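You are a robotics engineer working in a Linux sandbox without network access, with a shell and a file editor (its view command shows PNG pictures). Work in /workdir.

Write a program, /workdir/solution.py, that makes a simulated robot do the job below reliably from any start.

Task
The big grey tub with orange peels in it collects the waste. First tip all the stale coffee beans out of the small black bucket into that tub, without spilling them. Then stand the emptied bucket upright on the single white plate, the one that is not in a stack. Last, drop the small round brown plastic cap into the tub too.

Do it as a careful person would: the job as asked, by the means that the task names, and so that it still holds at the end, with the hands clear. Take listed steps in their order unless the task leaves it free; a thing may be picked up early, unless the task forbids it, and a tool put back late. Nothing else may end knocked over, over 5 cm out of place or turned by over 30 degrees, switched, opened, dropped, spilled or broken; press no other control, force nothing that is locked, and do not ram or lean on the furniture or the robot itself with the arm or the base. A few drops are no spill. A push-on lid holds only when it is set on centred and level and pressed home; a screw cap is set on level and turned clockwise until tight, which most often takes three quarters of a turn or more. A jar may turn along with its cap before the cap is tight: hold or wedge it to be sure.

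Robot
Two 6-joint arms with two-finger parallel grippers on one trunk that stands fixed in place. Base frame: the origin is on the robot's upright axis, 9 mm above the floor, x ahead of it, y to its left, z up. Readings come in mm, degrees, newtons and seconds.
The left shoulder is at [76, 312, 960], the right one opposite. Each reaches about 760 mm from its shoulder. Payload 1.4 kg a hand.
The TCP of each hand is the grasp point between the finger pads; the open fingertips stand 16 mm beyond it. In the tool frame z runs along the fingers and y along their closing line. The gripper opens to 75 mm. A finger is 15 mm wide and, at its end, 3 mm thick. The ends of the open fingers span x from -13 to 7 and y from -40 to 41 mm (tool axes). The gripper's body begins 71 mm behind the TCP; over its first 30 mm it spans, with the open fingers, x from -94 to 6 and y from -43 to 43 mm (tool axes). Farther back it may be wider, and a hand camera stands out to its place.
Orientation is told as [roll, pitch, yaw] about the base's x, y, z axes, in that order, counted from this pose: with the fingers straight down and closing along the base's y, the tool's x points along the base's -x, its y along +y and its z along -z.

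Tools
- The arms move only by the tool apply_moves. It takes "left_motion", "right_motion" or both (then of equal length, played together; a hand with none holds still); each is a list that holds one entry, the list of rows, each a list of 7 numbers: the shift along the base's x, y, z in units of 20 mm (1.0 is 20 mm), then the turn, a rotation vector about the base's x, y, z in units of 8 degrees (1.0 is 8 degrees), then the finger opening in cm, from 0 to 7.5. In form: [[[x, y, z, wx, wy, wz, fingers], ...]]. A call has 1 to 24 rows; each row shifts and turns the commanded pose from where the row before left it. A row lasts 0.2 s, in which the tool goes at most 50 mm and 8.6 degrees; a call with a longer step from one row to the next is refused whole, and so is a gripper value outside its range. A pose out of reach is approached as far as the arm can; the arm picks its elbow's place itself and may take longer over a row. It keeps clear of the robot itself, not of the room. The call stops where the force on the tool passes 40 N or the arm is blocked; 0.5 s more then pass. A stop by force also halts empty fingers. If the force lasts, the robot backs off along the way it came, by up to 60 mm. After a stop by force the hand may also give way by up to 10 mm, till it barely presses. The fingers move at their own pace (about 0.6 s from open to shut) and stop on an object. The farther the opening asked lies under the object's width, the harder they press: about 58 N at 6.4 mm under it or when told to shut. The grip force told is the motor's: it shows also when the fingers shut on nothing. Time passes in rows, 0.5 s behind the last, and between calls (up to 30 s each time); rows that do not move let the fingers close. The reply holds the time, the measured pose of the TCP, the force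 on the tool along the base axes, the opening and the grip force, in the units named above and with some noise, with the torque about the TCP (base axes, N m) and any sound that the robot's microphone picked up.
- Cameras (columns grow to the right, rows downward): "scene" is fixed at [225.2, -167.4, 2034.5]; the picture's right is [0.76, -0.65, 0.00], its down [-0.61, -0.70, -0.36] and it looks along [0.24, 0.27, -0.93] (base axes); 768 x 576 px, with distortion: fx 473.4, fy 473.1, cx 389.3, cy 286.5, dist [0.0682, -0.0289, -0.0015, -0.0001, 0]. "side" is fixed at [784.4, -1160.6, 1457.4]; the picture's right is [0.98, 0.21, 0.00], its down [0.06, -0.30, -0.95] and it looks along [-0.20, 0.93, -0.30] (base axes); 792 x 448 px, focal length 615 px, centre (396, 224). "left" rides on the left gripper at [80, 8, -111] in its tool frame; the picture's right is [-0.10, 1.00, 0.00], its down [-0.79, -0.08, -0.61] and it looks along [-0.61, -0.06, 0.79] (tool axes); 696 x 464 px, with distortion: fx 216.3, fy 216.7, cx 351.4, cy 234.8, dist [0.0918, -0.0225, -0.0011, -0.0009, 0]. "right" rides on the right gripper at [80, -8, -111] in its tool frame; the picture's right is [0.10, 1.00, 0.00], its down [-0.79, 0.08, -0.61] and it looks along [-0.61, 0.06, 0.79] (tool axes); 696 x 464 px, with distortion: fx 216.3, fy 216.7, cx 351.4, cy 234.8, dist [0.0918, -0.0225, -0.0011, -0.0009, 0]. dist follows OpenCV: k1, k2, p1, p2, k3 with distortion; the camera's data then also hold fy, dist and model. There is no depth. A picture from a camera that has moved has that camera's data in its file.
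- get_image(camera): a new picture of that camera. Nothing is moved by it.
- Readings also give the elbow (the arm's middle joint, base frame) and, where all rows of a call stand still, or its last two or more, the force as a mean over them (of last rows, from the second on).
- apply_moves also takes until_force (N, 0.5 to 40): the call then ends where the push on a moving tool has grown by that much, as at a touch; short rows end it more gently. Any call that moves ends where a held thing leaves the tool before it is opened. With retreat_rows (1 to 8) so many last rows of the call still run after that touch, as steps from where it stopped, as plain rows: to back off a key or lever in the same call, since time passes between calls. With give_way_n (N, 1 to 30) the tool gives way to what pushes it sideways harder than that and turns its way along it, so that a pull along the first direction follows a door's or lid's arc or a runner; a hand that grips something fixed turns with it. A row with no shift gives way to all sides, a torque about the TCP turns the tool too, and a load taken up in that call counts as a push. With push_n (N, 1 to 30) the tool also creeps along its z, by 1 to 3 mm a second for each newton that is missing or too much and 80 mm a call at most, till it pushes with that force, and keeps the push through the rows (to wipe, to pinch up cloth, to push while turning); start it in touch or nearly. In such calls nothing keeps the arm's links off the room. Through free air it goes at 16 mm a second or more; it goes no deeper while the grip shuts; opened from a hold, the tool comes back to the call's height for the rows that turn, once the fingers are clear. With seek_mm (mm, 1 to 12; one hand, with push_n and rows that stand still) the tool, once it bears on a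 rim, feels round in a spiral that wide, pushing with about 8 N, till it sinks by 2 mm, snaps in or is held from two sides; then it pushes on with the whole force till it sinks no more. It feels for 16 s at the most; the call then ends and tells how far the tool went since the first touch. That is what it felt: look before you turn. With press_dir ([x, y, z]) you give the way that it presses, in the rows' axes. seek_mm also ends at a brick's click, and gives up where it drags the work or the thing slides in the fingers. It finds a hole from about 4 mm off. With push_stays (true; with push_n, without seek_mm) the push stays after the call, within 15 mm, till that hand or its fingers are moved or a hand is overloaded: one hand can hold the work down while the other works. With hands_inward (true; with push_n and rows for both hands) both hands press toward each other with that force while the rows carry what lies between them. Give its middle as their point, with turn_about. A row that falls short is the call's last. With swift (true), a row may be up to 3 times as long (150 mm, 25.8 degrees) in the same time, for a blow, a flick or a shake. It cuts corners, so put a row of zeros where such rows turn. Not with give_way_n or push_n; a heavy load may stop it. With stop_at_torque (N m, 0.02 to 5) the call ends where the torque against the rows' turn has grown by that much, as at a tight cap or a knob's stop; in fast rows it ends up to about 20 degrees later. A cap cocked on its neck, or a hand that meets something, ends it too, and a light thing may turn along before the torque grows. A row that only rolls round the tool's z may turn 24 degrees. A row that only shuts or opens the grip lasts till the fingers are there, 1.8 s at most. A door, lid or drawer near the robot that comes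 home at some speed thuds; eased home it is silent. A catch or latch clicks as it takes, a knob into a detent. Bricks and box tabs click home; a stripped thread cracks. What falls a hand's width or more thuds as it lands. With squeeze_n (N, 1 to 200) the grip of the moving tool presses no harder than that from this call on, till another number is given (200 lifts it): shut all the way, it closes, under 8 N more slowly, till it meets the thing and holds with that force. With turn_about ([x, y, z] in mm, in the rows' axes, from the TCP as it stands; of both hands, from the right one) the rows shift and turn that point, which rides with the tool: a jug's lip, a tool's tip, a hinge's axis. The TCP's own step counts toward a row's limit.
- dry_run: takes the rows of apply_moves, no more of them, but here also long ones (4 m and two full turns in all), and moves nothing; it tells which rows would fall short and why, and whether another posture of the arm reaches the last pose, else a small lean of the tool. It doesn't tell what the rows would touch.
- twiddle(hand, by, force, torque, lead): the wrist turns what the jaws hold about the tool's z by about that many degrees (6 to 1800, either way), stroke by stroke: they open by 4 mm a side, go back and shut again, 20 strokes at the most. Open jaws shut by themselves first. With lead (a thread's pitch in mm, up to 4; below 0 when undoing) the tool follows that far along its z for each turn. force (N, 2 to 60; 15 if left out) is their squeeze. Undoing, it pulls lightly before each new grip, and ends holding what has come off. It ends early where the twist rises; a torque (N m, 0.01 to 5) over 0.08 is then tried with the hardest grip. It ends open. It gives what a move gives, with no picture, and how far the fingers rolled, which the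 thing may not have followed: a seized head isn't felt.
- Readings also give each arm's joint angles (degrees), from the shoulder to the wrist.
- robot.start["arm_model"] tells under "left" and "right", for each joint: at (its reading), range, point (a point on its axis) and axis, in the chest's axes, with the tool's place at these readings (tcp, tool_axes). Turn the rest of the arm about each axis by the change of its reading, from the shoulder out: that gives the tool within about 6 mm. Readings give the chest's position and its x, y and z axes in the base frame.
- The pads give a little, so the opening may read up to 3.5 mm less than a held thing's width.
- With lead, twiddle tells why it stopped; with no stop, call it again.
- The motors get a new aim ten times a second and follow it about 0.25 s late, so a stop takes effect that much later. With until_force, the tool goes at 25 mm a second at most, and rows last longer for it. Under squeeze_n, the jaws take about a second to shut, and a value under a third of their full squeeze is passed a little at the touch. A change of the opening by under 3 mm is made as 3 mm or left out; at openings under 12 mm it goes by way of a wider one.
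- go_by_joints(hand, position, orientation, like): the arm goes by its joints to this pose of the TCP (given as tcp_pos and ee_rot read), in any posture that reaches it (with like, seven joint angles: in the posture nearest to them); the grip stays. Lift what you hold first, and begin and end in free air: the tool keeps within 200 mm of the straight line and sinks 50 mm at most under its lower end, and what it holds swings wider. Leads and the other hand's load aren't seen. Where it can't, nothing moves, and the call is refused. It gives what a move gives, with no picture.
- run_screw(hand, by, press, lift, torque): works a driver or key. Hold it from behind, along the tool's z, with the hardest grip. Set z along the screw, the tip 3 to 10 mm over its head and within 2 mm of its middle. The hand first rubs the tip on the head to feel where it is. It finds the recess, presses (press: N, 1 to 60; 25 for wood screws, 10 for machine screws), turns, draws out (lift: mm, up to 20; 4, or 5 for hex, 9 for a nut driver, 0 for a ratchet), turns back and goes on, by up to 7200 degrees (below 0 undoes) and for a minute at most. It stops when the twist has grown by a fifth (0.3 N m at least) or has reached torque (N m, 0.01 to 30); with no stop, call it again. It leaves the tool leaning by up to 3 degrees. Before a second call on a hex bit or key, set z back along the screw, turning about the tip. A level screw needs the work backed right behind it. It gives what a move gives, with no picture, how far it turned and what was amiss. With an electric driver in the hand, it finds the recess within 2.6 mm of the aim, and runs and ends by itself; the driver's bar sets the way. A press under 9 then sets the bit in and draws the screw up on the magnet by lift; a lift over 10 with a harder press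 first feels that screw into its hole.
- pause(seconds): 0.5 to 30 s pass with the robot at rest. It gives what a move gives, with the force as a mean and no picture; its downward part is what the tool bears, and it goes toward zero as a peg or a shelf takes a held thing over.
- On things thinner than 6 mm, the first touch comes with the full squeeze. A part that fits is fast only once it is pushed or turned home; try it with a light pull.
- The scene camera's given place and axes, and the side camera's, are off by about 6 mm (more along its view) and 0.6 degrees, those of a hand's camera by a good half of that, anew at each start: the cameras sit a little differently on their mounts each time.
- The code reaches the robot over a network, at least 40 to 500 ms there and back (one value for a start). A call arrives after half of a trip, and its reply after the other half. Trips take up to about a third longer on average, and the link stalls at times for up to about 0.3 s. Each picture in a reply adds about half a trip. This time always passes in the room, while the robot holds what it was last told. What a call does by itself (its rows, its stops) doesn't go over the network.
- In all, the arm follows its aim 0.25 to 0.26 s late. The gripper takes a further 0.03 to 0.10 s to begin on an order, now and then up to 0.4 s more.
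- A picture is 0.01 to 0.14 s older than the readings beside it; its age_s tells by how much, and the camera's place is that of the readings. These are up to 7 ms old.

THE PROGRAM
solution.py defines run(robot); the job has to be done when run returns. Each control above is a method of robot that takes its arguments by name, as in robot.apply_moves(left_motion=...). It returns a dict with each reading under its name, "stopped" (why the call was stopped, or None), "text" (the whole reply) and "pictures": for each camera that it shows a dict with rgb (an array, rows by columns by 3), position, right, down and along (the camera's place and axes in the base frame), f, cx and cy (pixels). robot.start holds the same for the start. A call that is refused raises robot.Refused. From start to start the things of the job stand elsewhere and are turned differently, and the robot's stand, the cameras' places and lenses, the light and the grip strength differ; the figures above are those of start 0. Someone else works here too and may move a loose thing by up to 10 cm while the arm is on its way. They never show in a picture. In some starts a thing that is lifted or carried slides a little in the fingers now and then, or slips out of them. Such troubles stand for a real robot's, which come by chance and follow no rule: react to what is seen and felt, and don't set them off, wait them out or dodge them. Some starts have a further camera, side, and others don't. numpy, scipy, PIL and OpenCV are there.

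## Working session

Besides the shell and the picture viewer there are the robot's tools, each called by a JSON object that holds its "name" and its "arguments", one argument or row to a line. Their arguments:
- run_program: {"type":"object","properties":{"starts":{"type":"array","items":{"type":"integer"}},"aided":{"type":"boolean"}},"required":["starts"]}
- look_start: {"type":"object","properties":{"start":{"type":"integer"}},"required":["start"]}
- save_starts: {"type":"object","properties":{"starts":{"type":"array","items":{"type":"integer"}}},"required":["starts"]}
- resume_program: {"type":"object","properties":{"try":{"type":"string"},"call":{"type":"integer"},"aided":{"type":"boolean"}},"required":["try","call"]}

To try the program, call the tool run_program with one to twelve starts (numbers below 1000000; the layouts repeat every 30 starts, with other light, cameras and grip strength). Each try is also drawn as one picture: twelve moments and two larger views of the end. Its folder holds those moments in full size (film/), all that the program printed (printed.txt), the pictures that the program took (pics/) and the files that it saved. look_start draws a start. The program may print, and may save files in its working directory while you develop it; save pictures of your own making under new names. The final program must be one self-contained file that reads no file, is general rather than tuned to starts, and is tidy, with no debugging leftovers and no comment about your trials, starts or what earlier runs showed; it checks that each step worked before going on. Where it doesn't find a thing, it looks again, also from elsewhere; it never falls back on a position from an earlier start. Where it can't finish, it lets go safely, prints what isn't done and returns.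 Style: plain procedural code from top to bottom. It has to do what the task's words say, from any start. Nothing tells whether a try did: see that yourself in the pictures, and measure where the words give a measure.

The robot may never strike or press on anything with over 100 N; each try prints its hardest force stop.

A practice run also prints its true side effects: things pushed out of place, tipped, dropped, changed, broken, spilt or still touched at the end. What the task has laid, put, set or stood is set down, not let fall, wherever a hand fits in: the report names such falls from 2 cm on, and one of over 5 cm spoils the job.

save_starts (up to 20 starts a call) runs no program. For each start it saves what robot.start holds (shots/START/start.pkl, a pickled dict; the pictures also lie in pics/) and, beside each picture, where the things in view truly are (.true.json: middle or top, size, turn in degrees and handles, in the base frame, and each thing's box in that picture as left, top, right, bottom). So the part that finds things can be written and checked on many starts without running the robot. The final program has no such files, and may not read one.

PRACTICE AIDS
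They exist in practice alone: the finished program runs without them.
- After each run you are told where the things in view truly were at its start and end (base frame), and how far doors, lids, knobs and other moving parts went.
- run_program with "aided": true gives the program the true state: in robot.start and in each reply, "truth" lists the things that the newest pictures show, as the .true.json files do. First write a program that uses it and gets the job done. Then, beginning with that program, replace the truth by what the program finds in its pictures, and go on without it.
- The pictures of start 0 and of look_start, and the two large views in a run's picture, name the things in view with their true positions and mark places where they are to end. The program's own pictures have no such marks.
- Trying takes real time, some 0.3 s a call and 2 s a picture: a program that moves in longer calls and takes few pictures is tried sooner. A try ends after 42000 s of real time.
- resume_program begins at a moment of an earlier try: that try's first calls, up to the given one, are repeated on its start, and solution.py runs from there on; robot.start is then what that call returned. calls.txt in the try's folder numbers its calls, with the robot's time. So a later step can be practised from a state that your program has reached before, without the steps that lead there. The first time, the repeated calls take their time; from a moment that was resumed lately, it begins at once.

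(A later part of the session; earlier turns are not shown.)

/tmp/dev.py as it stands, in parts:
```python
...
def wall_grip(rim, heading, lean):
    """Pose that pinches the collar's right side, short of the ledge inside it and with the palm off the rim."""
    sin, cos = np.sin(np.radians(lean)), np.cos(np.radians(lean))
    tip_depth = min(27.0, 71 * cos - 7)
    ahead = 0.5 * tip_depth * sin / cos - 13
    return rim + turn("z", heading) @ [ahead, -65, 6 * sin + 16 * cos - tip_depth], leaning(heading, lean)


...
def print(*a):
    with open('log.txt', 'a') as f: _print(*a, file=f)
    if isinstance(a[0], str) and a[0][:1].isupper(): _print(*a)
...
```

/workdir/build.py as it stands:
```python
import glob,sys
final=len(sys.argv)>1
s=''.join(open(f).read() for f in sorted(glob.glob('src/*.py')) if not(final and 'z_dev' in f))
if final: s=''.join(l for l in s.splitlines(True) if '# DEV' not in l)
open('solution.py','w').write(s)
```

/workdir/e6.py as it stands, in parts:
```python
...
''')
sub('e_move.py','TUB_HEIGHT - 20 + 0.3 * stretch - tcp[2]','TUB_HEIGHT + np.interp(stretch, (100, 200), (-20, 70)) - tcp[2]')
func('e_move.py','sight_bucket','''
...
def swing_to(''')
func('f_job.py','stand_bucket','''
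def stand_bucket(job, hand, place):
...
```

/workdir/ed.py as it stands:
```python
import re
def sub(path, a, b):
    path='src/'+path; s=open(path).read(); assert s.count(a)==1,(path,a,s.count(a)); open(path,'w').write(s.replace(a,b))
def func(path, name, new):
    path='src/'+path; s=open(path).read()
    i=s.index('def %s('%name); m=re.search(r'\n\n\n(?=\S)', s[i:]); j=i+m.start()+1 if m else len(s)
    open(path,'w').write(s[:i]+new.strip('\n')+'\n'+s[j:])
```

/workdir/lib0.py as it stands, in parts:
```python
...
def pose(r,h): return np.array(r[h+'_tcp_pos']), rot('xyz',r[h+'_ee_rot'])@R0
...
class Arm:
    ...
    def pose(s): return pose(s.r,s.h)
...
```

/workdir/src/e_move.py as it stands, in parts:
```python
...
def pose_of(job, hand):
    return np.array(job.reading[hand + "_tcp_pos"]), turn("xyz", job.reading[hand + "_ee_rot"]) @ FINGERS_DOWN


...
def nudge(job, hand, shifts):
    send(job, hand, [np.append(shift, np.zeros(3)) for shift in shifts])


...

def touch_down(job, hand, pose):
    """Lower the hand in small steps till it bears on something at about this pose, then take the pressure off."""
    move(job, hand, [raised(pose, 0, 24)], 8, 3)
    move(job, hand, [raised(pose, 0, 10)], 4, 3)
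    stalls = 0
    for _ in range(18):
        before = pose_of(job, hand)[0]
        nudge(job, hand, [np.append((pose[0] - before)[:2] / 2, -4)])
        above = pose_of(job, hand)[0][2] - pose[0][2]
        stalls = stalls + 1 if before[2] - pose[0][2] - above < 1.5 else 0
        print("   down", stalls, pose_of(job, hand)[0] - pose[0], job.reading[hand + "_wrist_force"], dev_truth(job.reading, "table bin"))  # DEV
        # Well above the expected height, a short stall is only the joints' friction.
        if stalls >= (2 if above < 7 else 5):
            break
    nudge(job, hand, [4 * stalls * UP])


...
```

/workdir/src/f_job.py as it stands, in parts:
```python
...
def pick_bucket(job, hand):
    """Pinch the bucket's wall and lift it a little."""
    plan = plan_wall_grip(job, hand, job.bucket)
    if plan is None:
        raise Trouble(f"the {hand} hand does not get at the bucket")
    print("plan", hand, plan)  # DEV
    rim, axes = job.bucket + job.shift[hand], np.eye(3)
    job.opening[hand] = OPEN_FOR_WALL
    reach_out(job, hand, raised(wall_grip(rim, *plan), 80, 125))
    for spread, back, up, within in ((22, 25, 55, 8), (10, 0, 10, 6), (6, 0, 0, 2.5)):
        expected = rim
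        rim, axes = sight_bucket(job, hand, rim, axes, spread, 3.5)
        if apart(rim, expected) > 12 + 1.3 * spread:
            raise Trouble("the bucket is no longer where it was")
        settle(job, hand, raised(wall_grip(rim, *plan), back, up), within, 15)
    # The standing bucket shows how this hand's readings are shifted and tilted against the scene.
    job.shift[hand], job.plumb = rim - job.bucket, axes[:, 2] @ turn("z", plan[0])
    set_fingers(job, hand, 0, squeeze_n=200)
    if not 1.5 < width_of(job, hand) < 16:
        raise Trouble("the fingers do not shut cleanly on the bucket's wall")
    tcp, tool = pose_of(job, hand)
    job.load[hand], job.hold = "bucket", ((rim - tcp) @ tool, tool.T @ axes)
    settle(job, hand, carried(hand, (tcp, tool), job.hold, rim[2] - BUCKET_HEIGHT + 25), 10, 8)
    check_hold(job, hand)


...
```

{"name": "resume_program", "arguments": {
  "try": "012_start18",
  "call": 39,
  "aided": true
}}

```text
start 18: the program ran to its end; ended at 80 s after 12 calls; force stops 0; side effects: table bin is still touched; picture: runs/013_start18/film.png
truly, at the start (base frame, mm): table bin middle [634.0, -93.0, 931.0], turned 12.0 degrees; bussing tub middle [644.0, 237.0, 952.0], turned -175.0 degrees; breakfast plate middle [480.0, -327.0, 884.0], turned -145.0 degrees; lid middle [502.0, -69.0, 881.0], turned 85.0 degrees; clean bench third drawer middle [576.0, -70.0, 739.0], slid to 0.0 (shut 0.0, open 350.0); water-spotted glass middle [704.0, -346.0, 916.0], turned 85.0 degrees; juice glass middle [711.0, -256.0, 916.0], turned 85.0 degrees; squeezed orange peel middle [549.0, 240.0, 891.0], turned -95.0 degrees; clean bench fourth drawer middle [531.0, -618.0, 739.0], slid to 0.0 (shut 0.0, open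 350.0)
truly, at the end (base frame, mm): table bin middle [590.0, -85.0, 931.0], turned 12.0 degrees; bussing tub middle [644.0, 237.0, 952.0], turned -175.0 degrees; breakfast plate middle [480.0, -327.0, 884.0], turned -145.0 degrees; lid middle [502.0, -69.0, 881.0], turned 85.0 degrees; juice glass middle [711.0, -256.0, 916.0], turned 85.0 degrees; clean bench third drawer middle [576.0, -70.0, 739.0], slid to 0.0 (shut 0.0, open 350.0); water-spotted glass middle [704.0, -346.0, 916.0], turned 85.0 degrees; water-spotted glass middle [811.0, -264.0, 916.0], turned 85.0 degrees; water-spotted glass middle [803.0, -354.0, 916.0], turned 85.0 degrees; squeezed orange peel middle [646.0, 217.0, 891.0], turned -135.0 degrees; squeezed orange peel middle [549.0, 240.0, 891.0], turned -95.0 degrees; squeezed orange peel middle [738.0, 255.0, 891.0], turned -175.0 degrees
truly, parts that move: clean bench third drawer slides from 0 (shut) to 350 (open) mm: 0 at the start, 0 to 0 on the way, 0 at the end; clean bench fourth drawer slides from 0 (shut) to 350 (open) mm: 0 at the start, 0 to 0 on the way, 0 at the end; glass polisher switch turns from -11 (shut) to 11 (open) degrees: -11 at the start, -11 to -11 on the way, -11 at the end
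69.5 [557.9, -143.2, 976.3] [4.2, -4.0, 0.0] None [([587.0, -83.0, 931.0], 0)]
70.4 [556.6, -141.7, 975.2] [10.1, -11.0, 1.4] None [([587.0, -83.0, 931.0], 0)]
71.5 [554.0, -139.7, 974.8] [5.5, -5.6, 0.7] None [([587.0, -84.0, 931.0], 0)]
72.4 [554.4, -140.1, 975.3] [7.7, -7.3, 2.4] None [([587.0, -84.0, 931.0], 0)]
73.4 [555.5, -141.3, 975.6] [8.6, -8.1, 3.4] None [([588.0, -84.0, 931.0], 0)]
74.3 [555.7, -141.6, 976.1] [8.4, -7.3, 1.8] None [([588.0, -84.0, 931.0], 0)]
75.3 [556.9, -142.7, 976.5] [6.3, -6.2, 2.3] None [([588.0, -84.0, 931.0], 0)]
76.5 [557.0, -142.9, 976.4] [-4.5, 3.3, 0.2] None [([588.0, -84.0, 931.0], 0)]
77.5 [557.0, -143.0, 976.6] [2.7, -3.9, 1.8] None [([588.0, -84.0, 931.0], 0)]
78.4 [557.7, -143.7, 977.0] [4.5, -4.7, 4.1] None [([589.0, -85.0, 931.0], 0)]
79.3 [558.4, -144.2, 977.3] [6.4, -4.4, 4.4] None [([589.0, -85.0, 931.0], 0)]
80.3 [559.8, -145.5, 978.1] [5.3, -5.7, 4.5] None [([590.0, -85.0, 931.0], 0)]
```

```bash
cd /workdir && cat > solution.py <<'E'
import numpy as np
def run(robot):
    r=robot.apply_moves(left_motion=[[[0,0,1,0,0,0,4.4]]*4])
    c=0;z0=r['left_tcp_pos'][2]
    print([k for k in r if k not in robot.start]); print(r['text'][:1500])
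    for d in [0,-20,-8,-8,8,8,8,-4,-4,-4,-4,-4,4,4,4,4,4,0,0]:
        r=robot.apply_moves(left_motion=[[[0,0,d/20,0,0,0,4.4]]]);c+=d
        o=[r['left_tcp_pos'][2]-z0]
        for i in range(3):
            r=robot.pause(seconds=0.5);o.append(r['left_tcp_pos'][2]-z0)
        print(d,c,np.round(o,1))
E
```

```text
(no output)
```

{"name": "resume_program", "arguments": {
  "try": "012_start18",
  "call": 39
}}

```text
start 18: the program ran to its end; ended at 158 s after 77 calls; force stops 0; side effects: none; picture: runs/014_start18/film.png
truly, at the start (base frame, mm): table bin middle [634.0, -93.0, 931.0], turned 12.0 degrees; bussing tub middle [644.0, 237.0, 952.0], turned -175.0 degrees; breakfast plate middle [480.0, -327.0, 884.0], turned -145.0 degrees; lid middle [502.0, -69.0, 881.0], turned 85.0 degrees; clean bench third drawer middle [576.0, -70.0, 739.0], slid to 0.0 (shut 0.0, open 350.0); water-spotted glass middle [704.0, -346.0, 916.0], turned 85.0 degrees; juice glass middle [711.0, -256.0, 916.0], turned 85.0 degrees; squeezed orange peel middle [549.0, 240.0, 891.0], turned -95.0 degrees; clean bench fourth drawer middle [531.0, -618.0, 739.0], slid to 0.0 (shut 0.0, open 350.0)
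truly, at the end (base frame, mm): table bin middle [587.0, -83.0, 931.0], turned 10.0 degrees; bussing tub middle [644.0, 237.0, 952.0], turned -175.0 degrees; breakfast plate middle [480.0, -327.0, 884.0], turned -145.0 degrees; lid middle [502.0, -69.0, 881.0], turned 85.0 degrees; juice glass middle [711.0, -256.0, 916.0], turned 85.0 degrees; water-spotted glass middle [704.0, -346.0, 916.0], turned 85.0 degrees; clean bench third drawer middle [576.0, -70.0, 739.0], slid to 0.0 (shut 0.0, open 350.0); water-spotted glass middle [811.0, -264.0, 916.0], turned 85.0 degrees; water-spotted glass middle [803.0, -354.0, 916.0], turned 85.0 degrees; squeezed orange peel middle [646.0, 217.0, 891.0], turned -135.0 degrees; squeezed orange peel middle [549.0, 240.0, 891.0], turned -95.0 degrees
truly, parts that move: clean bench third drawer slides from 0 (shut) to 350 (open) mm: 0 at the start, 0 to 0 on the way, 0 at the end; clean bench fourth drawer slides from 0 (shut) to 350 (open) mm: 0 at the start, 0 to 0 on the way, 0 at the end
['left hand out of reach, approached as far as the arm can']
time: 70.1
left_tcp_pos: [559.8, -141.7, 1051.0]
left_ee_rot: [0.2, -62.4, -41.6]
left_wrist_force: [-8.5, 7.5, -4.1]
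left_ft_torque: [-0.04, -0.1, 0.03]
left_gripper_width: 43.9
left_grip_force: 0.0
left_joint angles: [41.5, 57.6, 0.0, 22.7, 37.2, 90.1, -0.1]
left_elbow: [241.9, 139.0, 1100.9]
left hand out of reach, approached as far as the arm can: row 4 (row 4: the arm is stretched; short by 11.0 mm and 0.0 degrees)
right_tcp_pos: [237.3, -513.3, 1168.5]
right_ee_rot: [0.2, -49.0, -50.1]
right_wrist_force: [0.0, 1.5, -0.5]
right_ft_torque: [0.0, 0.02, 0.03]
right_gripper_width: 33.7
right_grip_force: 0.1
right_joint angles: [-50.5, -21.2, 0.0, 87.6, 64.6, 89.5, -0.3]
right_elbow: [12.1, -242.0, 1206.1]
left joints allow a turn about the tool's z of: [30.0, -30.0]
chest position: [0.1, -0.1, 959.8]
chest axes: [[1.0, 0.0, 0.0], [0.0, 1.0, 0.0], [0.0, 0.0, 1.0]]
0 0 [7.2 7.2 7.2 7.2]
-20 -20 [-38.  -33.3 -33.3 -33.3]
-8 -28 [-38.4 -39.2 -39.2 -39.2]
-8 -36 [-45.7 -46.7 -46.7 -46.7]
8 -28 [-30.5 -30.6 -30.6 -30.6]
8 -20 [-9.9 -9.8 -9.8 -9.8]
8 -12 [-6.6 -6.  -6.  -6. ]
-4 -16 [-17.5 -17.7 -17.7 -17.7]
-4 -20 [-24.1 -24.  -24.  -24. ]
-4 -24 [-33.4 -33.4 -33.4 -33.4]
-4 -28 [-36.6 -36.7 -36.7 -36.7]
-4 -32 [-43.4 -43.6 -43.6 -43.6]
4 -28 [-36.  -36.2 -36.2 -36.2]
4 -24 [-27.1 -27.  -27.  -27. ]
4 -20 [-15.1 -15.2 -15.2 -15.2]
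4 -16 [-9.  -9.1 -9.1 -9.1]
4 -12 [-4.6 -4.6 -4.6 -4.6]
0 -12 [-4.6 -4.6 -4.6 -4.6]
0 -12 [-4.6 -4.6 -4.6 -4.6]
```

```bash
cd /workdir && cat > e7.py <<'E'
from ed import *
sub('e_move.py','''def touch_down(''','''def ease_down(job, hand, pose):
    """Lower the hand to a pose in small steps; the joints would overshoot on a long one."""
    for _ in range(10):
        miss = pose[0] - pose_of(job, hand)[0]
        print("   ease", -miss)  # DEV
        if miss[2] > -2:
            break
        nudge(job, hand, [np.clip(0.6 * miss, -4, 4)])


def touch_down(''')
sub('f_job.py','((22, 25, 55, 8), (10, 0, 10, 6), (6, 0, 0, 2.5))','((22, 25, 60, 9), (10, 0, 22, 8), (6, 0, 15, 7))')
sub('f_job.py','''    # The standing bucket shows''','''    ease_down(job, hand, wall_grip(rim, *plan))
    # The standing bucket shows''')
E
python3 e7.py; python3 build.py
```

```text
(no output)
```

{"name": "run_program", "arguments": {
  "starts": [4,6,7,9,11,12,13,15,16,17,20,21],
  "aided": true
}}

```text
start 4: the program ran to its end; ended at 226 s after 118 calls; force stops 0; side effects: none; picture: runs/015_start4/film.png
truly, at the start (base frame, mm): table bin middle [551.0, -53.0, 934.0], turned 87.0 degrees; bussing tub middle [641.0, 238.0, 955.0], turned 173.0 degrees; breakfast plate middle [420.0, -295.0, 887.0], turned 150.0 degrees; lid middle [427.0, -28.0, 884.0], turned 83.0 degrees; squeezed orange peel middle [548.0, 259.0, 893.0], turned -107.0 degrees; squeezed orange peel middle [639.0, 218.0, 893.0], turned -147.0 degrees; glass polisher switch middle [589.0, -666.0, 934.0], turned to -11.0 degrees (shut -11.0, open 11.0); clean bench second drawer middle [593.0, 401.0, 742.0], slid to 0.0 (shut 0.0, open 350.0); water-spotted glass middle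 [644.0, -425.0, 919.0], turned 83.0 degrees; clean bench fourth drawer middle [460.0, -691.0, 742.0], slid to 0.0 (shut 0.0, open 350.0)
truly, at the end (base frame, mm): table bin middle [426.0, -292.0, 942.0], turned 55.0 degrees; bussing tub middle [641.0, 238.0, 955.0], turned 173.0 degrees; breakfast plate middle [420.0, -295.0, 887.0], turned 150.0 degrees; lid middle [595.0, 179.0, 888.0], turned -45.0 degrees
truly, parts that move: glass polisher switch turns from -11 (shut) to 11 (open) degrees: -11 at the start, -11 to -11 on the way, -11 at the end; clean bench second drawer slides from 0 (shut) to 350 (open) mm: 0 at the start, 0 to 0 on the way, 0 at the end; clean bench fourth drawer slides from 0 (shut) to 350 (open) mm: 0 at the start, 0 to 0 on the way, 0 at the end; clean bench third drawer slides from 0 (shut) to 350 (open) mm: 0 at the start, 0 to 0 on the way, 0 at the end
Setback: the bucket is no longer where it was
Done.

start 6: the program ran to its end; ended at 221 s after 108 calls; force stops 0; side effects: none; picture: runs/015_start6/film.png
truly, at the start (base frame, mm): table bin middle [626.0, 18.0, 938.0], turned 23.0 degrees; bussing tub middle [638.0, 321.0, 959.0], turned -179.0 degrees; breakfast plate middle [515.0, -233.0, 891.0], turned 132.0 degrees; lid middle [464.0, 27.0, 888.0], turned 91.0 degrees; squeezed orange peel middle [543.0, 329.0, 898.0], turned -99.0 degrees; clean bench third drawer middle [578.0, -46.0, 746.0], slid to 0.0 (shut 0.0, open 350.0); water-spotted glass middle [733.0, -307.0, 923.0], turned 91.0 degrees; clean bench fourth drawer middle [588.0, -596.0, 746.0], slid to 0.0 (shut 0.0, open 350.0); juice glass middle [731.0, -217.0, 923.0], turned 91.0 degrees; clean bench second drawer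 middle [568.0, 504.0, 746.0], slid to 0.0 (shut 0.0, open 350.0)
truly, at the end (base frame, mm): table bin middle [516.0, -229.0, 947.0], turned -5.0 degrees; bussing tub middle [638.0, 321.0, 959.0], turned -179.0 degrees; breakfast plate middle [515.0, -233.0, 891.0], turned 132.0 degrees; lid middle [618.0, 242.0, 892.0], turned 56.0 degrees; squeezed orange peel middle [543.0, 329.0, 898.0], turned -99.0 degrees
truly, parts that move: clean bench third drawer slides from 0 (shut) to 350 (open) mm: 0 at the start, 0 to 0 on the way, 0 at the end; clean bench fourth drawer slides from 0 (shut) to 350 (open) mm: 0 at the start, 0 to 0 on the way, 0 at the end; clean bench second drawer slides from 0 (shut) to 350 (open) mm: 0 at the start, 0 to 0 on the way, 0 at the end; glass polisher switch turns from -11 (shut) to 11 (open) degrees: -11 at the start, -11 to -11 on the way, -11 at the end; polisher brush turns from 0 (shut) to 360 (open) degrees: 0 at the start, 0 to 0 on the way, 0 at the end
Done.

start 7: the program ran to its end; ended at 201 s after 110 calls; force stops 0; side effects: none; picture: runs/015_start7/film.png
truly, at the start (base frame, mm): table bin middle [608.0, -31.0, 947.0], turned -177.0 degrees; bussing tub middle [563.0, 247.0, 968.0], turned -178.0 degrees; breakfast plate middle [475.0, -289.0, 900.0], turned -64.0 degrees; lid middle [421.0, -39.0, 897.0], turned 93.0 degrees; squeezed orange peel middle [467.0, 254.0, 907.0], turned -98.0 degrees; clean bench fourth drawer middle [556.0, -529.0, 756.0], slid to 0.0 (shut 0.0, open 350.0); water-spotted glass middle [693.0, -236.0, 933.0], turned 93.0 degrees; clean bench second drawer middle [507.0, 570.0, 756.0], slid to 0.0 (shut 0.0, open 350.0); clean bench third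 drawer middle [532.0, 21.0, 756.0], slid to 0.0 (shut 0.0, open 350.0); juice glass middle [689.0, -147.0, 933.0], turned 93.0 degrees; glass polisher switch middle [679.0, -483.0, 948.0], turned to -11.0 degrees (shut -11.0, open 11.0); squeezed orange peel middle [563.0, 227.0, 907.0], turned -138.0 degrees
truly, at the end (base frame, mm): table bin middle [483.0, -283.0, 956.0], turned 170.0 degrees; bussing tub middle [563.0, 247.0, 968.0], turned -178.0 degrees; breakfast plate middle [475.0, -289.0, 900.0], turned -64.0 degrees; lid middle [455.0, 325.0, 904.0], turned 13.0 degrees; squeezed orange peel middle [467.0, 254.0, 907.0], turned -98.0 degrees
truly, parts that move: clean bench fourth drawer slides from 0 (shut) to 350 (open) mm: 0 at the start, 0 to 0 on the way, 0 at the end; clean bench second drawer slides from 0 (shut) to 350 (open) mm: 0 at the start, 0 to 0 on the way, 0 at the end; clean bench third drawer slides from 0 (shut) to 350 (open) mm: 0 at the start, 0 to 0 on the way, 0 at the end; glass polisher switch turns from -11 (shut) to 11 (open) degrees: -11 at the start, -11 to -11 on the way, -11 at the end; eighth double wall unit light button slides from 0 (shut) to 2 (open) mm: -0 at the start, -0 to -0 on the way, -0 at the end; polisher brush turns from 0 (shut) to 360 (open) degrees: 0 at the start, 0 to 0 on the way, 0 at the end
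Done.

start 9: the program ran to its end; ended at 206 s after 116 calls; force stops 0; side effects: none; picture: runs/015_start9/film.png
truly, at the start (base frame, mm): table bin middle [555.0, -61.0, 935.0], turned -97.0 degrees; bussing tub middle [663.0, 236.0, 956.0], turned 166.0 degrees; breakfast plate middle [487.0, -302.0, 888.0], turned 93.0 degrees; lid middle [447.0, -55.0, 885.0], turned 83.0 degrees; squeezed orange peel middle [573.0, 269.0, 895.0], turned -114.0 degrees; clean bench third drawer middle [553.0, -116.0, 744.0], slid to 0.0 (shut 0.0, open 350.0); clean bench second drawer middle [618.0, 430.0, 744.0], slid to 0.0 (shut 0.0, open 350.0); juice glass middle [682.0, -306.0, 921.0], turned 83.0 degrees; water-spotted glass middle [671.0, -396.0, 921.0], turned 83.0 degrees; squeezed orange peel middle [658.0, 216.0, 895.0], turned -154.0 degrees; clean bench fourth drawer middle [488.0, -662.0, 744.0], slid to 0.0 (shut 0.0, open 350.0)
truly, at the end (base frame, mm): table bin middle [488.0, -300.0, 944.0], turned -129.0 degrees; bussing tub middle [663.0, 236.0, 956.0], turned 166.0 degrees; breakfast plate middle [487.0, -302.0, 888.0], turned 93.0 degrees; lid middle [599.0, 136.0, 902.0], turned -97.0 degrees
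truly, parts that move: clean bench third drawer slides from 0 (shut) to 350 (open) mm: 0 at the start, 0 to 0 on the way, 0 at the end; clean bench second drawer slides from 0 (shut) to 350 (open) mm: 0 at the start, 0 to 0 on the way, 0 at the end; clean bench fourth drawer slides from 0 (shut) to 350 (open) mm: 0 at the start, 0 to 0 on the way, 0 at the end; polisher brush turns from 0 (shut) to 360 (open) degrees: 0 at the start, 0 to 0 on the way, 0 at the end; glass polisher switch turns from -11 (shut) to 11 (open) degrees: -11 at the start, -11 to -11 on the way, -11 at the end
Done.

start 11: the program ran to its end; ended at 347 s after 241 calls; force stops 0; side effects: none; picture: runs/015_start11/film.png
truly, at the start (base frame, mm): table bin middle [570.0, -25.0, 929.0], turned -96.0 degrees; bussing tub middle [611.0, 300.0, 950.0], turned 14.0 degrees; breakfast plate middle [491.0, -308.0, 882.0], turned -15.0 degrees; lid middle [414.0, -43.0, 879.0], turned 89.0 degrees; clean bench fourth drawer middle [516.0, -548.0, 738.0], slid to 0.0 (shut 0.0, open 350.0); water-spotted glass middle [672.0, -265.0, 915.0], turned 89.0 degrees; squeezed orange peel middle [521.0, 267.0, 889.0], turned 14.0 degrees; juice glass middle [674.0, -175.0, 915.0], turned 89.0 degrees; glass polisher switch middle [642.0, -511.0, 930.0], turned to -11.0 degrees (shut -11.0, open 11.0); clean bench third drawer middle [528.0, 2.0, 738.0], slid to 0.0 (shut 0.0, open 350.0); squeezed orange peel middle [606.0, 320.0, 889.0], turned 54.0 degrees; clean bench second drawer middle [539.0, 552.0, 738.0], slid to 0.0 (shut 0.0, open 350.0)
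truly, at the end (base frame, mm): table bin middle [493.0, -306.0, 938.0], turned -131.0 degrees; bussing tub middle [611.0, 300.0, 950.0], turned 14.0 degrees; breakfast plate middle [491.0, -308.0, 882.0], turned -15.0 degrees; lid middle [414.0, -43.0, 879.0], turned 89.0 degrees
truly, parts that move: clean bench fourth drawer slides from 0 (shut) to 350 (open) mm: 0 at the start, 0 to 0 on the way, 0 at the end; glass polisher switch turns from -11 (shut) to 11 (open) degrees: -11 at the start, -11 to -11 on the way, -11 at the end; clean bench third drawer slides from 0 (shut) to 350 (open) mm: 0 at the start, 0 to 0 on the way, 0 at the end; clean bench second drawer slides from 0 (shut) to 350 (open) mm: 0 at the start, 0 to 0 on the way, 0 at the end; eighth double wall unit light button slides from 0 (shut) to 2 (open) mm: -0 at the start, -0 to -0 on the way, -0 at the end; polisher brush turns from 0 (shut) to 360 (open) degrees: 0 at the start, 0 to 0 on the way, 0 at the end
Not done: the bucket is not on the plate; the cap is not in the tub

start 12: the program ran to its end; ended at 232 s after 107 calls; force stops 0; side effects: none; picture: runs/015_start12/film.png
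truly, at the start (base frame, mm): table bin middle [600.0, -60.0, 947.0], turned 122.0 degrees; bussing tub middle [617.0, 271.0, 968.0], turned -175.0 degrees; breakfast plate middle [534.0, -290.0, 900.0], turned -90.0 degrees; lid middle [461.0, -33.0, 897.0], turned 95.0 degrees; squeezed orange peel middle [521.0, 273.0, 907.0], turned -95.0 degrees; clean bench third drawer middle [578.0, -79.0, 756.0], slid to 0.0 (shut 0.0, open 350.0); clean bench second drawer middle [533.0, 469.0, 756.0], slid to 0.0 (shut 0.0, open 350.0); juice glass middle [742.0, -240.0, 933.0], turned 95.0 degrees; water-spotted glass middle [750.0, -329.0, 933.0], turned 95.0 degrees
truly, at the end (base frame, mm): table bin middle [532.0, -285.0, 956.0], turned 92.0 degrees; bussing tub middle [617.0, 271.0, 968.0], turned -175.0 degrees; breakfast plate middle [534.0, -290.0, 900.0], turned -90.0 degrees; lid middle [584.0, 290.0, 914.0], turned 173.0 degrees
truly, parts that move: clean bench third drawer slides from 0 (shut) to 350 (open) mm: 0 at the start, 0 to 0 on the way, 0 at the end; clean bench second drawer slides from 0 (shut) to 350 (open) mm: 0 at the start, 0 to 0 on the way, 0 at the end; glass polisher switch turns from -11 (shut) to 11 (open) degrees: -11 at the start, -11 to -11 on the way, -11 at the end; polisher brush turns from 0 (shut) to 360 (open) degrees: 0 at the start, 0 to 0 on the way, 0 at the end
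Done.

start 13: the program ran to its end; ended at 238 s after 112 calls; force stops 0; side effects: none; picture: runs/015_start13/film.png
truly, at the start (base frame, mm): table bin middle [586.0, 31.0, 931.0], turned 98.0 degrees; bussing tub middle [644.0, 324.0, 952.0], turned -178.0 degrees; breakfast plate middle [551.0, -226.0, 883.0], turned -16.0 degrees; lid middle [473.0, 28.0, 881.0], turned 92.0 degrees; squeezed orange peel middle [549.0, 331.0, 890.0], turned -98.0 degrees; clean bench third drawer middle [588.0, -25.0, 739.0], slid to 0.0 (shut 0.0, open 350.0); clean bench fourth drawer middle [605.0, -575.0, 739.0], slid to 0.0 (shut 0.0, open 350.0); water-spotted glass middle [746.0, -284.0, 916.0], turned 92.0 degrees; clean bench second drawer middle [571.0, 525.0, 739.0], slid to 0.0 (shut 0.0, open 350.0); squeezed orange peel middle [645.0, 304.0, 890.0], turned -138.0 degrees; juice glass middle [743.0, -194.0, 916.0], turned 92.0 degrees
truly, at the end (base frame, mm): table bin middle [546.0, -221.0, 939.0], turned 39.0 degrees; bussing tub middle [644.0, 324.0, 952.0], turned -178.0 degrees; breakfast plate middle [551.0, -226.0, 883.0], turned -16.0 degrees; lid middle [559.0, 236.0, 888.0], turned -112.0 degrees; squeezed orange peel middle [549.0, 331.0, 890.0], turned -98.0 degrees
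truly, parts that move: clean bench third drawer slides from 0 (shut) to 350 (open) mm: 0 at the start, 0 to 0 on the way, 0 at the end; clean bench fourth drawer slides from 0 (shut) to 350 (open) mm: 0 at the start, 0 to 0 on the way, 0 at the end; clean bench second drawer slides from 0 (shut) to 350 (open) mm: 0 at the start, 0 to 0 on the way, 0 at the end; glass polisher switch turns from -11 (shut) to 11 (open) degrees: -11 at the start, -11 to -11 on the way, -11 at the end; polisher brush turns from 0 (shut) to 360 (open) degrees: 0 at the start, 0 to 0 on the way, 0 at the end
Done.

start 15: the program ran to its end; ended at 283 s after 160 calls; force stops 0; side effects: none; picture: runs/015_start15/film.png
truly, at the start (base frame, mm): table bin middle [619.0, -35.0, 941.0], turned -179.0 degrees; bussing tub middle [659.0, 306.0, 962.0], turned 178.0 degrees; breakfast plate middle [543.0, -300.0, 893.0], turned -60.0 degrees; lid middle [469.0, 22.0, 891.0], turned 88.0 degrees; squeezed orange peel middle [564.0, 319.0, 900.0], turned -102.0 degrees; clean bench third drawer middle [579.0, -51.0, 749.0], slid to 0.0 (shut 0.0, open 350.0); clean bench fourth drawer middle [560.0, -600.0, 749.0], slid to 0.0 (shut 0.0, open 350.0); water-spotted glass middle [720.0, -320.0, 926.0], turned 88.0 degrees; juice glass middle [723.0, -230.0, 926.0], turned 88.0 degrees
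truly, at the end (base frame, mm): table bin middle [539.0, -295.0, 949.0], turned 142.0 degrees; bussing tub middle [659.0, 306.0, 962.0], turned 178.0 degrees; breakfast plate middle [543.0, -300.0, 893.0], turned -60.0 degrees; lid middle [594.0, 203.0, 906.0], turned 99.0 degrees
truly, parts that move: clean bench third drawer slides from 0 (shut) to 350 (open) mm: 0 at the start, 0 to 0 on the way, 0 at the end; clean bench fourth drawer slides from 0 (shut) to 350 (open) mm: 0 at the start, 0 to 0 on the way, 0 at the end; glass polisher switch turns from -11 (shut) to 11 (open) degrees: -11 at the start, -11 to -11 on the way, -11 at the end; polisher brush turns from 0 (shut) to 360 (open) degrees: 0 at the start, 0 to 0 on the way, 0 at the end; clean bench second drawer slides from 0 (shut) to 350 (open) mm: 0 at the start, 0 to 0 on the way, 0 at the end
Setback: stopped in row 5 (left hand): the held thing left the tool; the commanded pose is now the measured one
Done.

start 16: the program ran to its end; ended at 250 s after 115 calls; force stops 0; side effects: none; picture: runs/015_start16/film.png
truly, at the start (base frame, mm): table bin middle [543.0, -68.0, 944.0], turned 93.0 degrees; bussing tub middle [549.0, 238.0, 965.0], turned 1.0 degrees; breakfast plate middle [441.0, -285.0, 897.0], turned 93.0 degrees; lid middle [388.0, -58.0, 894.0], turned 85.0 degrees; squeezed orange peel middle [454.0, 226.0, 904.0], turned 1.0 degrees; glass polisher switch middle [580.0, -612.0, 944.0], turned to -11.0 degrees (shut -11.0, open 11.0); squeezed orange peel middle [549.0, 258.0, 904.0], turned 41.0 degrees; clean bench fourth drawer middle [452.0, -641.0, 752.0], slid to 0.0 (shut 0.0, open 350.0); clean bench second drawer middle [545.0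, 455.0, 752.0], slid to 0.0 (shut 0.0, open 350.0); water-spotted glass middle [625.0, -369.0, 929.0], turned 85.0 degrees; juice glass middle [633.0, -279.0, 929.0], turned 85.0 degrees
truly, at the end (base frame, mm): table bin middle [433.0, -290.0, 952.0], turned 69.0 degrees; bussing tub middle [549.0, 238.0, 965.0], turned 1.0 degrees; breakfast plate middle [441.0, -285.0, 897.0], turned 93.0 degrees; lid middle [512.0, 328.0, 903.0], turned 109.0 degrees; glass polisher switch middle [580.0, -612.0, 944.0], turned to -11.0 degrees (shut -11.0, open 11.0); squeezed orange peel middle [453.0, 226.0, 904.0], turned 1.0 degrees
truly, parts that move: glass polisher switch turns from -11 (shut) to 11 (open) degrees: -11 at the start, -11 to -11 on the way, -11 at the end; clean bench fourth drawer slides from 0 (shut) to 350 (open) mm: 0 at the start, 0 to 0 on the way, 0 at the end; clean bench second drawer slides from 0 (shut) to 350 (open) mm: 0 at the start, 0 to 0 on the way, 0 at the end; clean bench third drawer slides from 0 (shut) to 350 (open) mm: 0 at the start, 0 to 0 on the way, 0 at the end; polisher brush turns from 0 (shut) to 360 (open) degrees: 0 at the start, 0 to 0 on the way, 0 at the end
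Setback: the bucket is no longer where it was
Done.

start 17: the program ran to its end; ended at 307 s after 161 calls; force stops 0; side effects: none; picture: runs/015_start17/film.png
truly, at the start (base frame, mm): table bin middle [609.0, 48.0, 937.0], turned 80.0 degrees; bussing tub middle [666.0, 335.0, 958.0], turned 177.0 degrees; breakfast plate middle [511.0, -241.0, 890.0], turned -141.0 degrees; lid middle [473.0, 54.0, 887.0], turned 87.0 degrees; squeezed orange peel middle [571.0, 350.0, 897.0], turned -103.0 degrees; clean bench fourth drawer middle [558.0, -556.0, 746.0], slid to 0.0 (shut 0.0, open 350.0); water-spotted glass middle [721.0, -277.0, 922.0], turned 87.0 degrees; clean bench third drawer middle [583.0, -6.0, 746.0], slid to 0.0 (shut 0.0, open 350.0); juice glass middle [725.0, -187.0, 922.0], turned 87.0 degrees; glass polisher switch middle [685.0, -521.0, 937.0], turned to -11.0 degrees (shut -11.0, open 11.0)
truly, at the end (base frame, mm): table bin middle [509.0, -243.0, 946.0], turned 42.0 degrees; bussing tub middle [666.0, 335.0, 958.0], turned 177.0 degrees; breakfast plate middle [511.0, -241.0, 890.0], turned -141.0 degrees; lid middle [617.0, 277.0, 896.0], turned -1.0 degrees
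truly, parts that move: clean bench fourth drawer slides from 0 (shut) to 350 (open) mm: 0 at the start, 0 to 0 on the way, 0 at the end; clean bench third drawer slides from 0 (shut) to 350 (open) mm: 0 at the start, 0 to 0 on the way, 0 at the end; glass polisher switch turns from -11 (shut) to 11 (open) degrees: -11 at the start, -11 to -11 on the way, -11 at the end; polisher brush turns from 0 (shut) to 360 (open) degrees: 0 at the start, 0 to 0 on the way, 0 at the end
Setback: the bucket has slid to the fingertips
Setback: stopped in row 4 (left hand): the held thing left the tool; the commanded pose is now the measured one
Done.

start 20: the program ran to its end; ended at 272 s after 142 calls; force stops 0; side effects: none; picture: runs/015_start20/film.png
truly, at the start (base frame, mm): table bin middle [634.0, -47.0, 937.0], turned 78.0 degrees; bussing tub middle [661.0, 227.0, 958.0], turned 174.0 degrees; breakfast plate middle [511.0, -294.0, 889.0], turned -68.0 degrees; lid middle [450.0, -42.0, 887.0], turned 84.0 degrees; squeezed orange peel middle [567.0, 247.0, 896.0], turned -106.0 degrees; clean bench third drawer middle [557.0, -104.0, 745.0], slid to 0.0 (shut 0.0, open 350.0); clean bench second drawer middle [617.0, 443.0, 745.0], slid to 0.0 (shut 0.0, open 350.0); water-spotted glass middle [677.0, -382.0, 922.0], turned 84.0 degrees; juice glass middle [687.0, -293.0, 922.0], turned 84.0 degrees; squeezed orange peel middle [658.0, 207.0, 896.0], turned -146.0 degrees; clean bench fourth drawer middle [497.0, -650.0, 745.0], slid to 0.0 (shut 0.0, open 350.0)
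truly, at the end (base frame, mm): table bin middle [516.0, -300.0, 945.0], turned 55.0 degrees; bussing tub middle [661.0, 227.0, 958.0], turned 174.0 degrees; breakfast plate middle [511.0, -294.0, 889.0], turned -68.0 degrees; lid middle [592.0, 165.0, 895.0], turned 5.0 degrees
truly, parts that move: clean bench third drawer slides from 0 (shut) to 350 (open) mm: 0 at the start, 0 to 0 on the way, 0 at the end; clean bench second drawer slides from 0 (shut) to 350 (open) mm: 0 at the start, 0 to 0 on the way, 0 at the end; clean bench fourth drawer slides from 0 (shut) to 350 (open) mm: 0 at the start, 0 to 0 on the way, 0 at the end; polisher brush turns from 0 (shut) to 360 (open) degrees: 0 at the start, 0 to 0 on the way, 0 at the end; glass polisher switch turns from -11 (shut) to 11 (open) degrees: -11 at the start, -11 to -11 on the way, -11 at the end
Done.

start 21: the program ran to its end; ended at 201 s after 106 calls; force stops 0; side effects: none; picture: runs/015_start21/film.png
truly, at the start (base frame, mm): table bin middle [611.0, 71.0, 941.0], turned -90.0 degrees; bussing tub middle [611.0, 339.0, 962.0], turned 178.0 degrees; breakfast plate middle [479.0, -221.0, 894.0], turned -124.0 degrees; lid middle [423.0, 55.0, 891.0], turned 88.0 degrees; squeezed orange peel middle [517.0, 352.0, 901.0], turned -102.0 degrees; clean bench third drawer middle [533.0, -50.0, 749.0], slid to 0.0 (shut 0.0, open 350.0); water-spotted glass middle [676.0, -318.0, 926.0], turned 88.0 degrees; juice glass middle [679.0, -228.0, 926.0], turned 88.0 degrees; clean bench fourth drawer middle [518.0, -599.0, 749.0], slid to 0.0 (shut 0.0, open 350.0); clean bench second drawer middle [549.0, 500.0, 749.0], slid to 0.0 (shut 0.0, open 350.0); glass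 polisher switch middle [644.0, -563.0, 941.0], turned to -11.0 degrees (shut -11.0, open 11.0); squeezed orange peel middle [611.0, 319.0, 901.0], turned -142.0 degrees
truly, at the end (base frame, mm): table bin middle [489.0, -213.0, 950.0], turned -116.0 degrees; bussing tub middle [611.0, 339.0, 962.0], turned 178.0 degrees; breakfast plate middle [479.0, -221.0, 894.0], turned -124.0 degrees; lid middle [560.0, 296.0, 899.0], turned -66.0 degrees; squeezed orange peel middle [516.0, 352.0, 901.0], turned -102.0 degrees
truly, parts that move: clean bench third drawer slides from 0 (shut) to 350 (open) mm: 0 at the start, 0 to 0 on the way, 0 at the end; clean bench fourth drawer slides from 0 (shut) to 350 (open) mm: 0 at the start, 0 to 0 on the way, 0 at the end; clean bench second drawer slides from 0 (shut) to 350 (open) mm: 0 at the start, 0 to 0 on the way, 0 at the end; glass polisher switch turns from -11 (shut) to 11 (open) degrees: -11 at the start, -11 to -11 on the way, -11 at the end; polisher brush turns from 0 (shut) to 360 (open) degrees: 0 at the start, 0 to 0 on the way, 0 at the end
Done.
```

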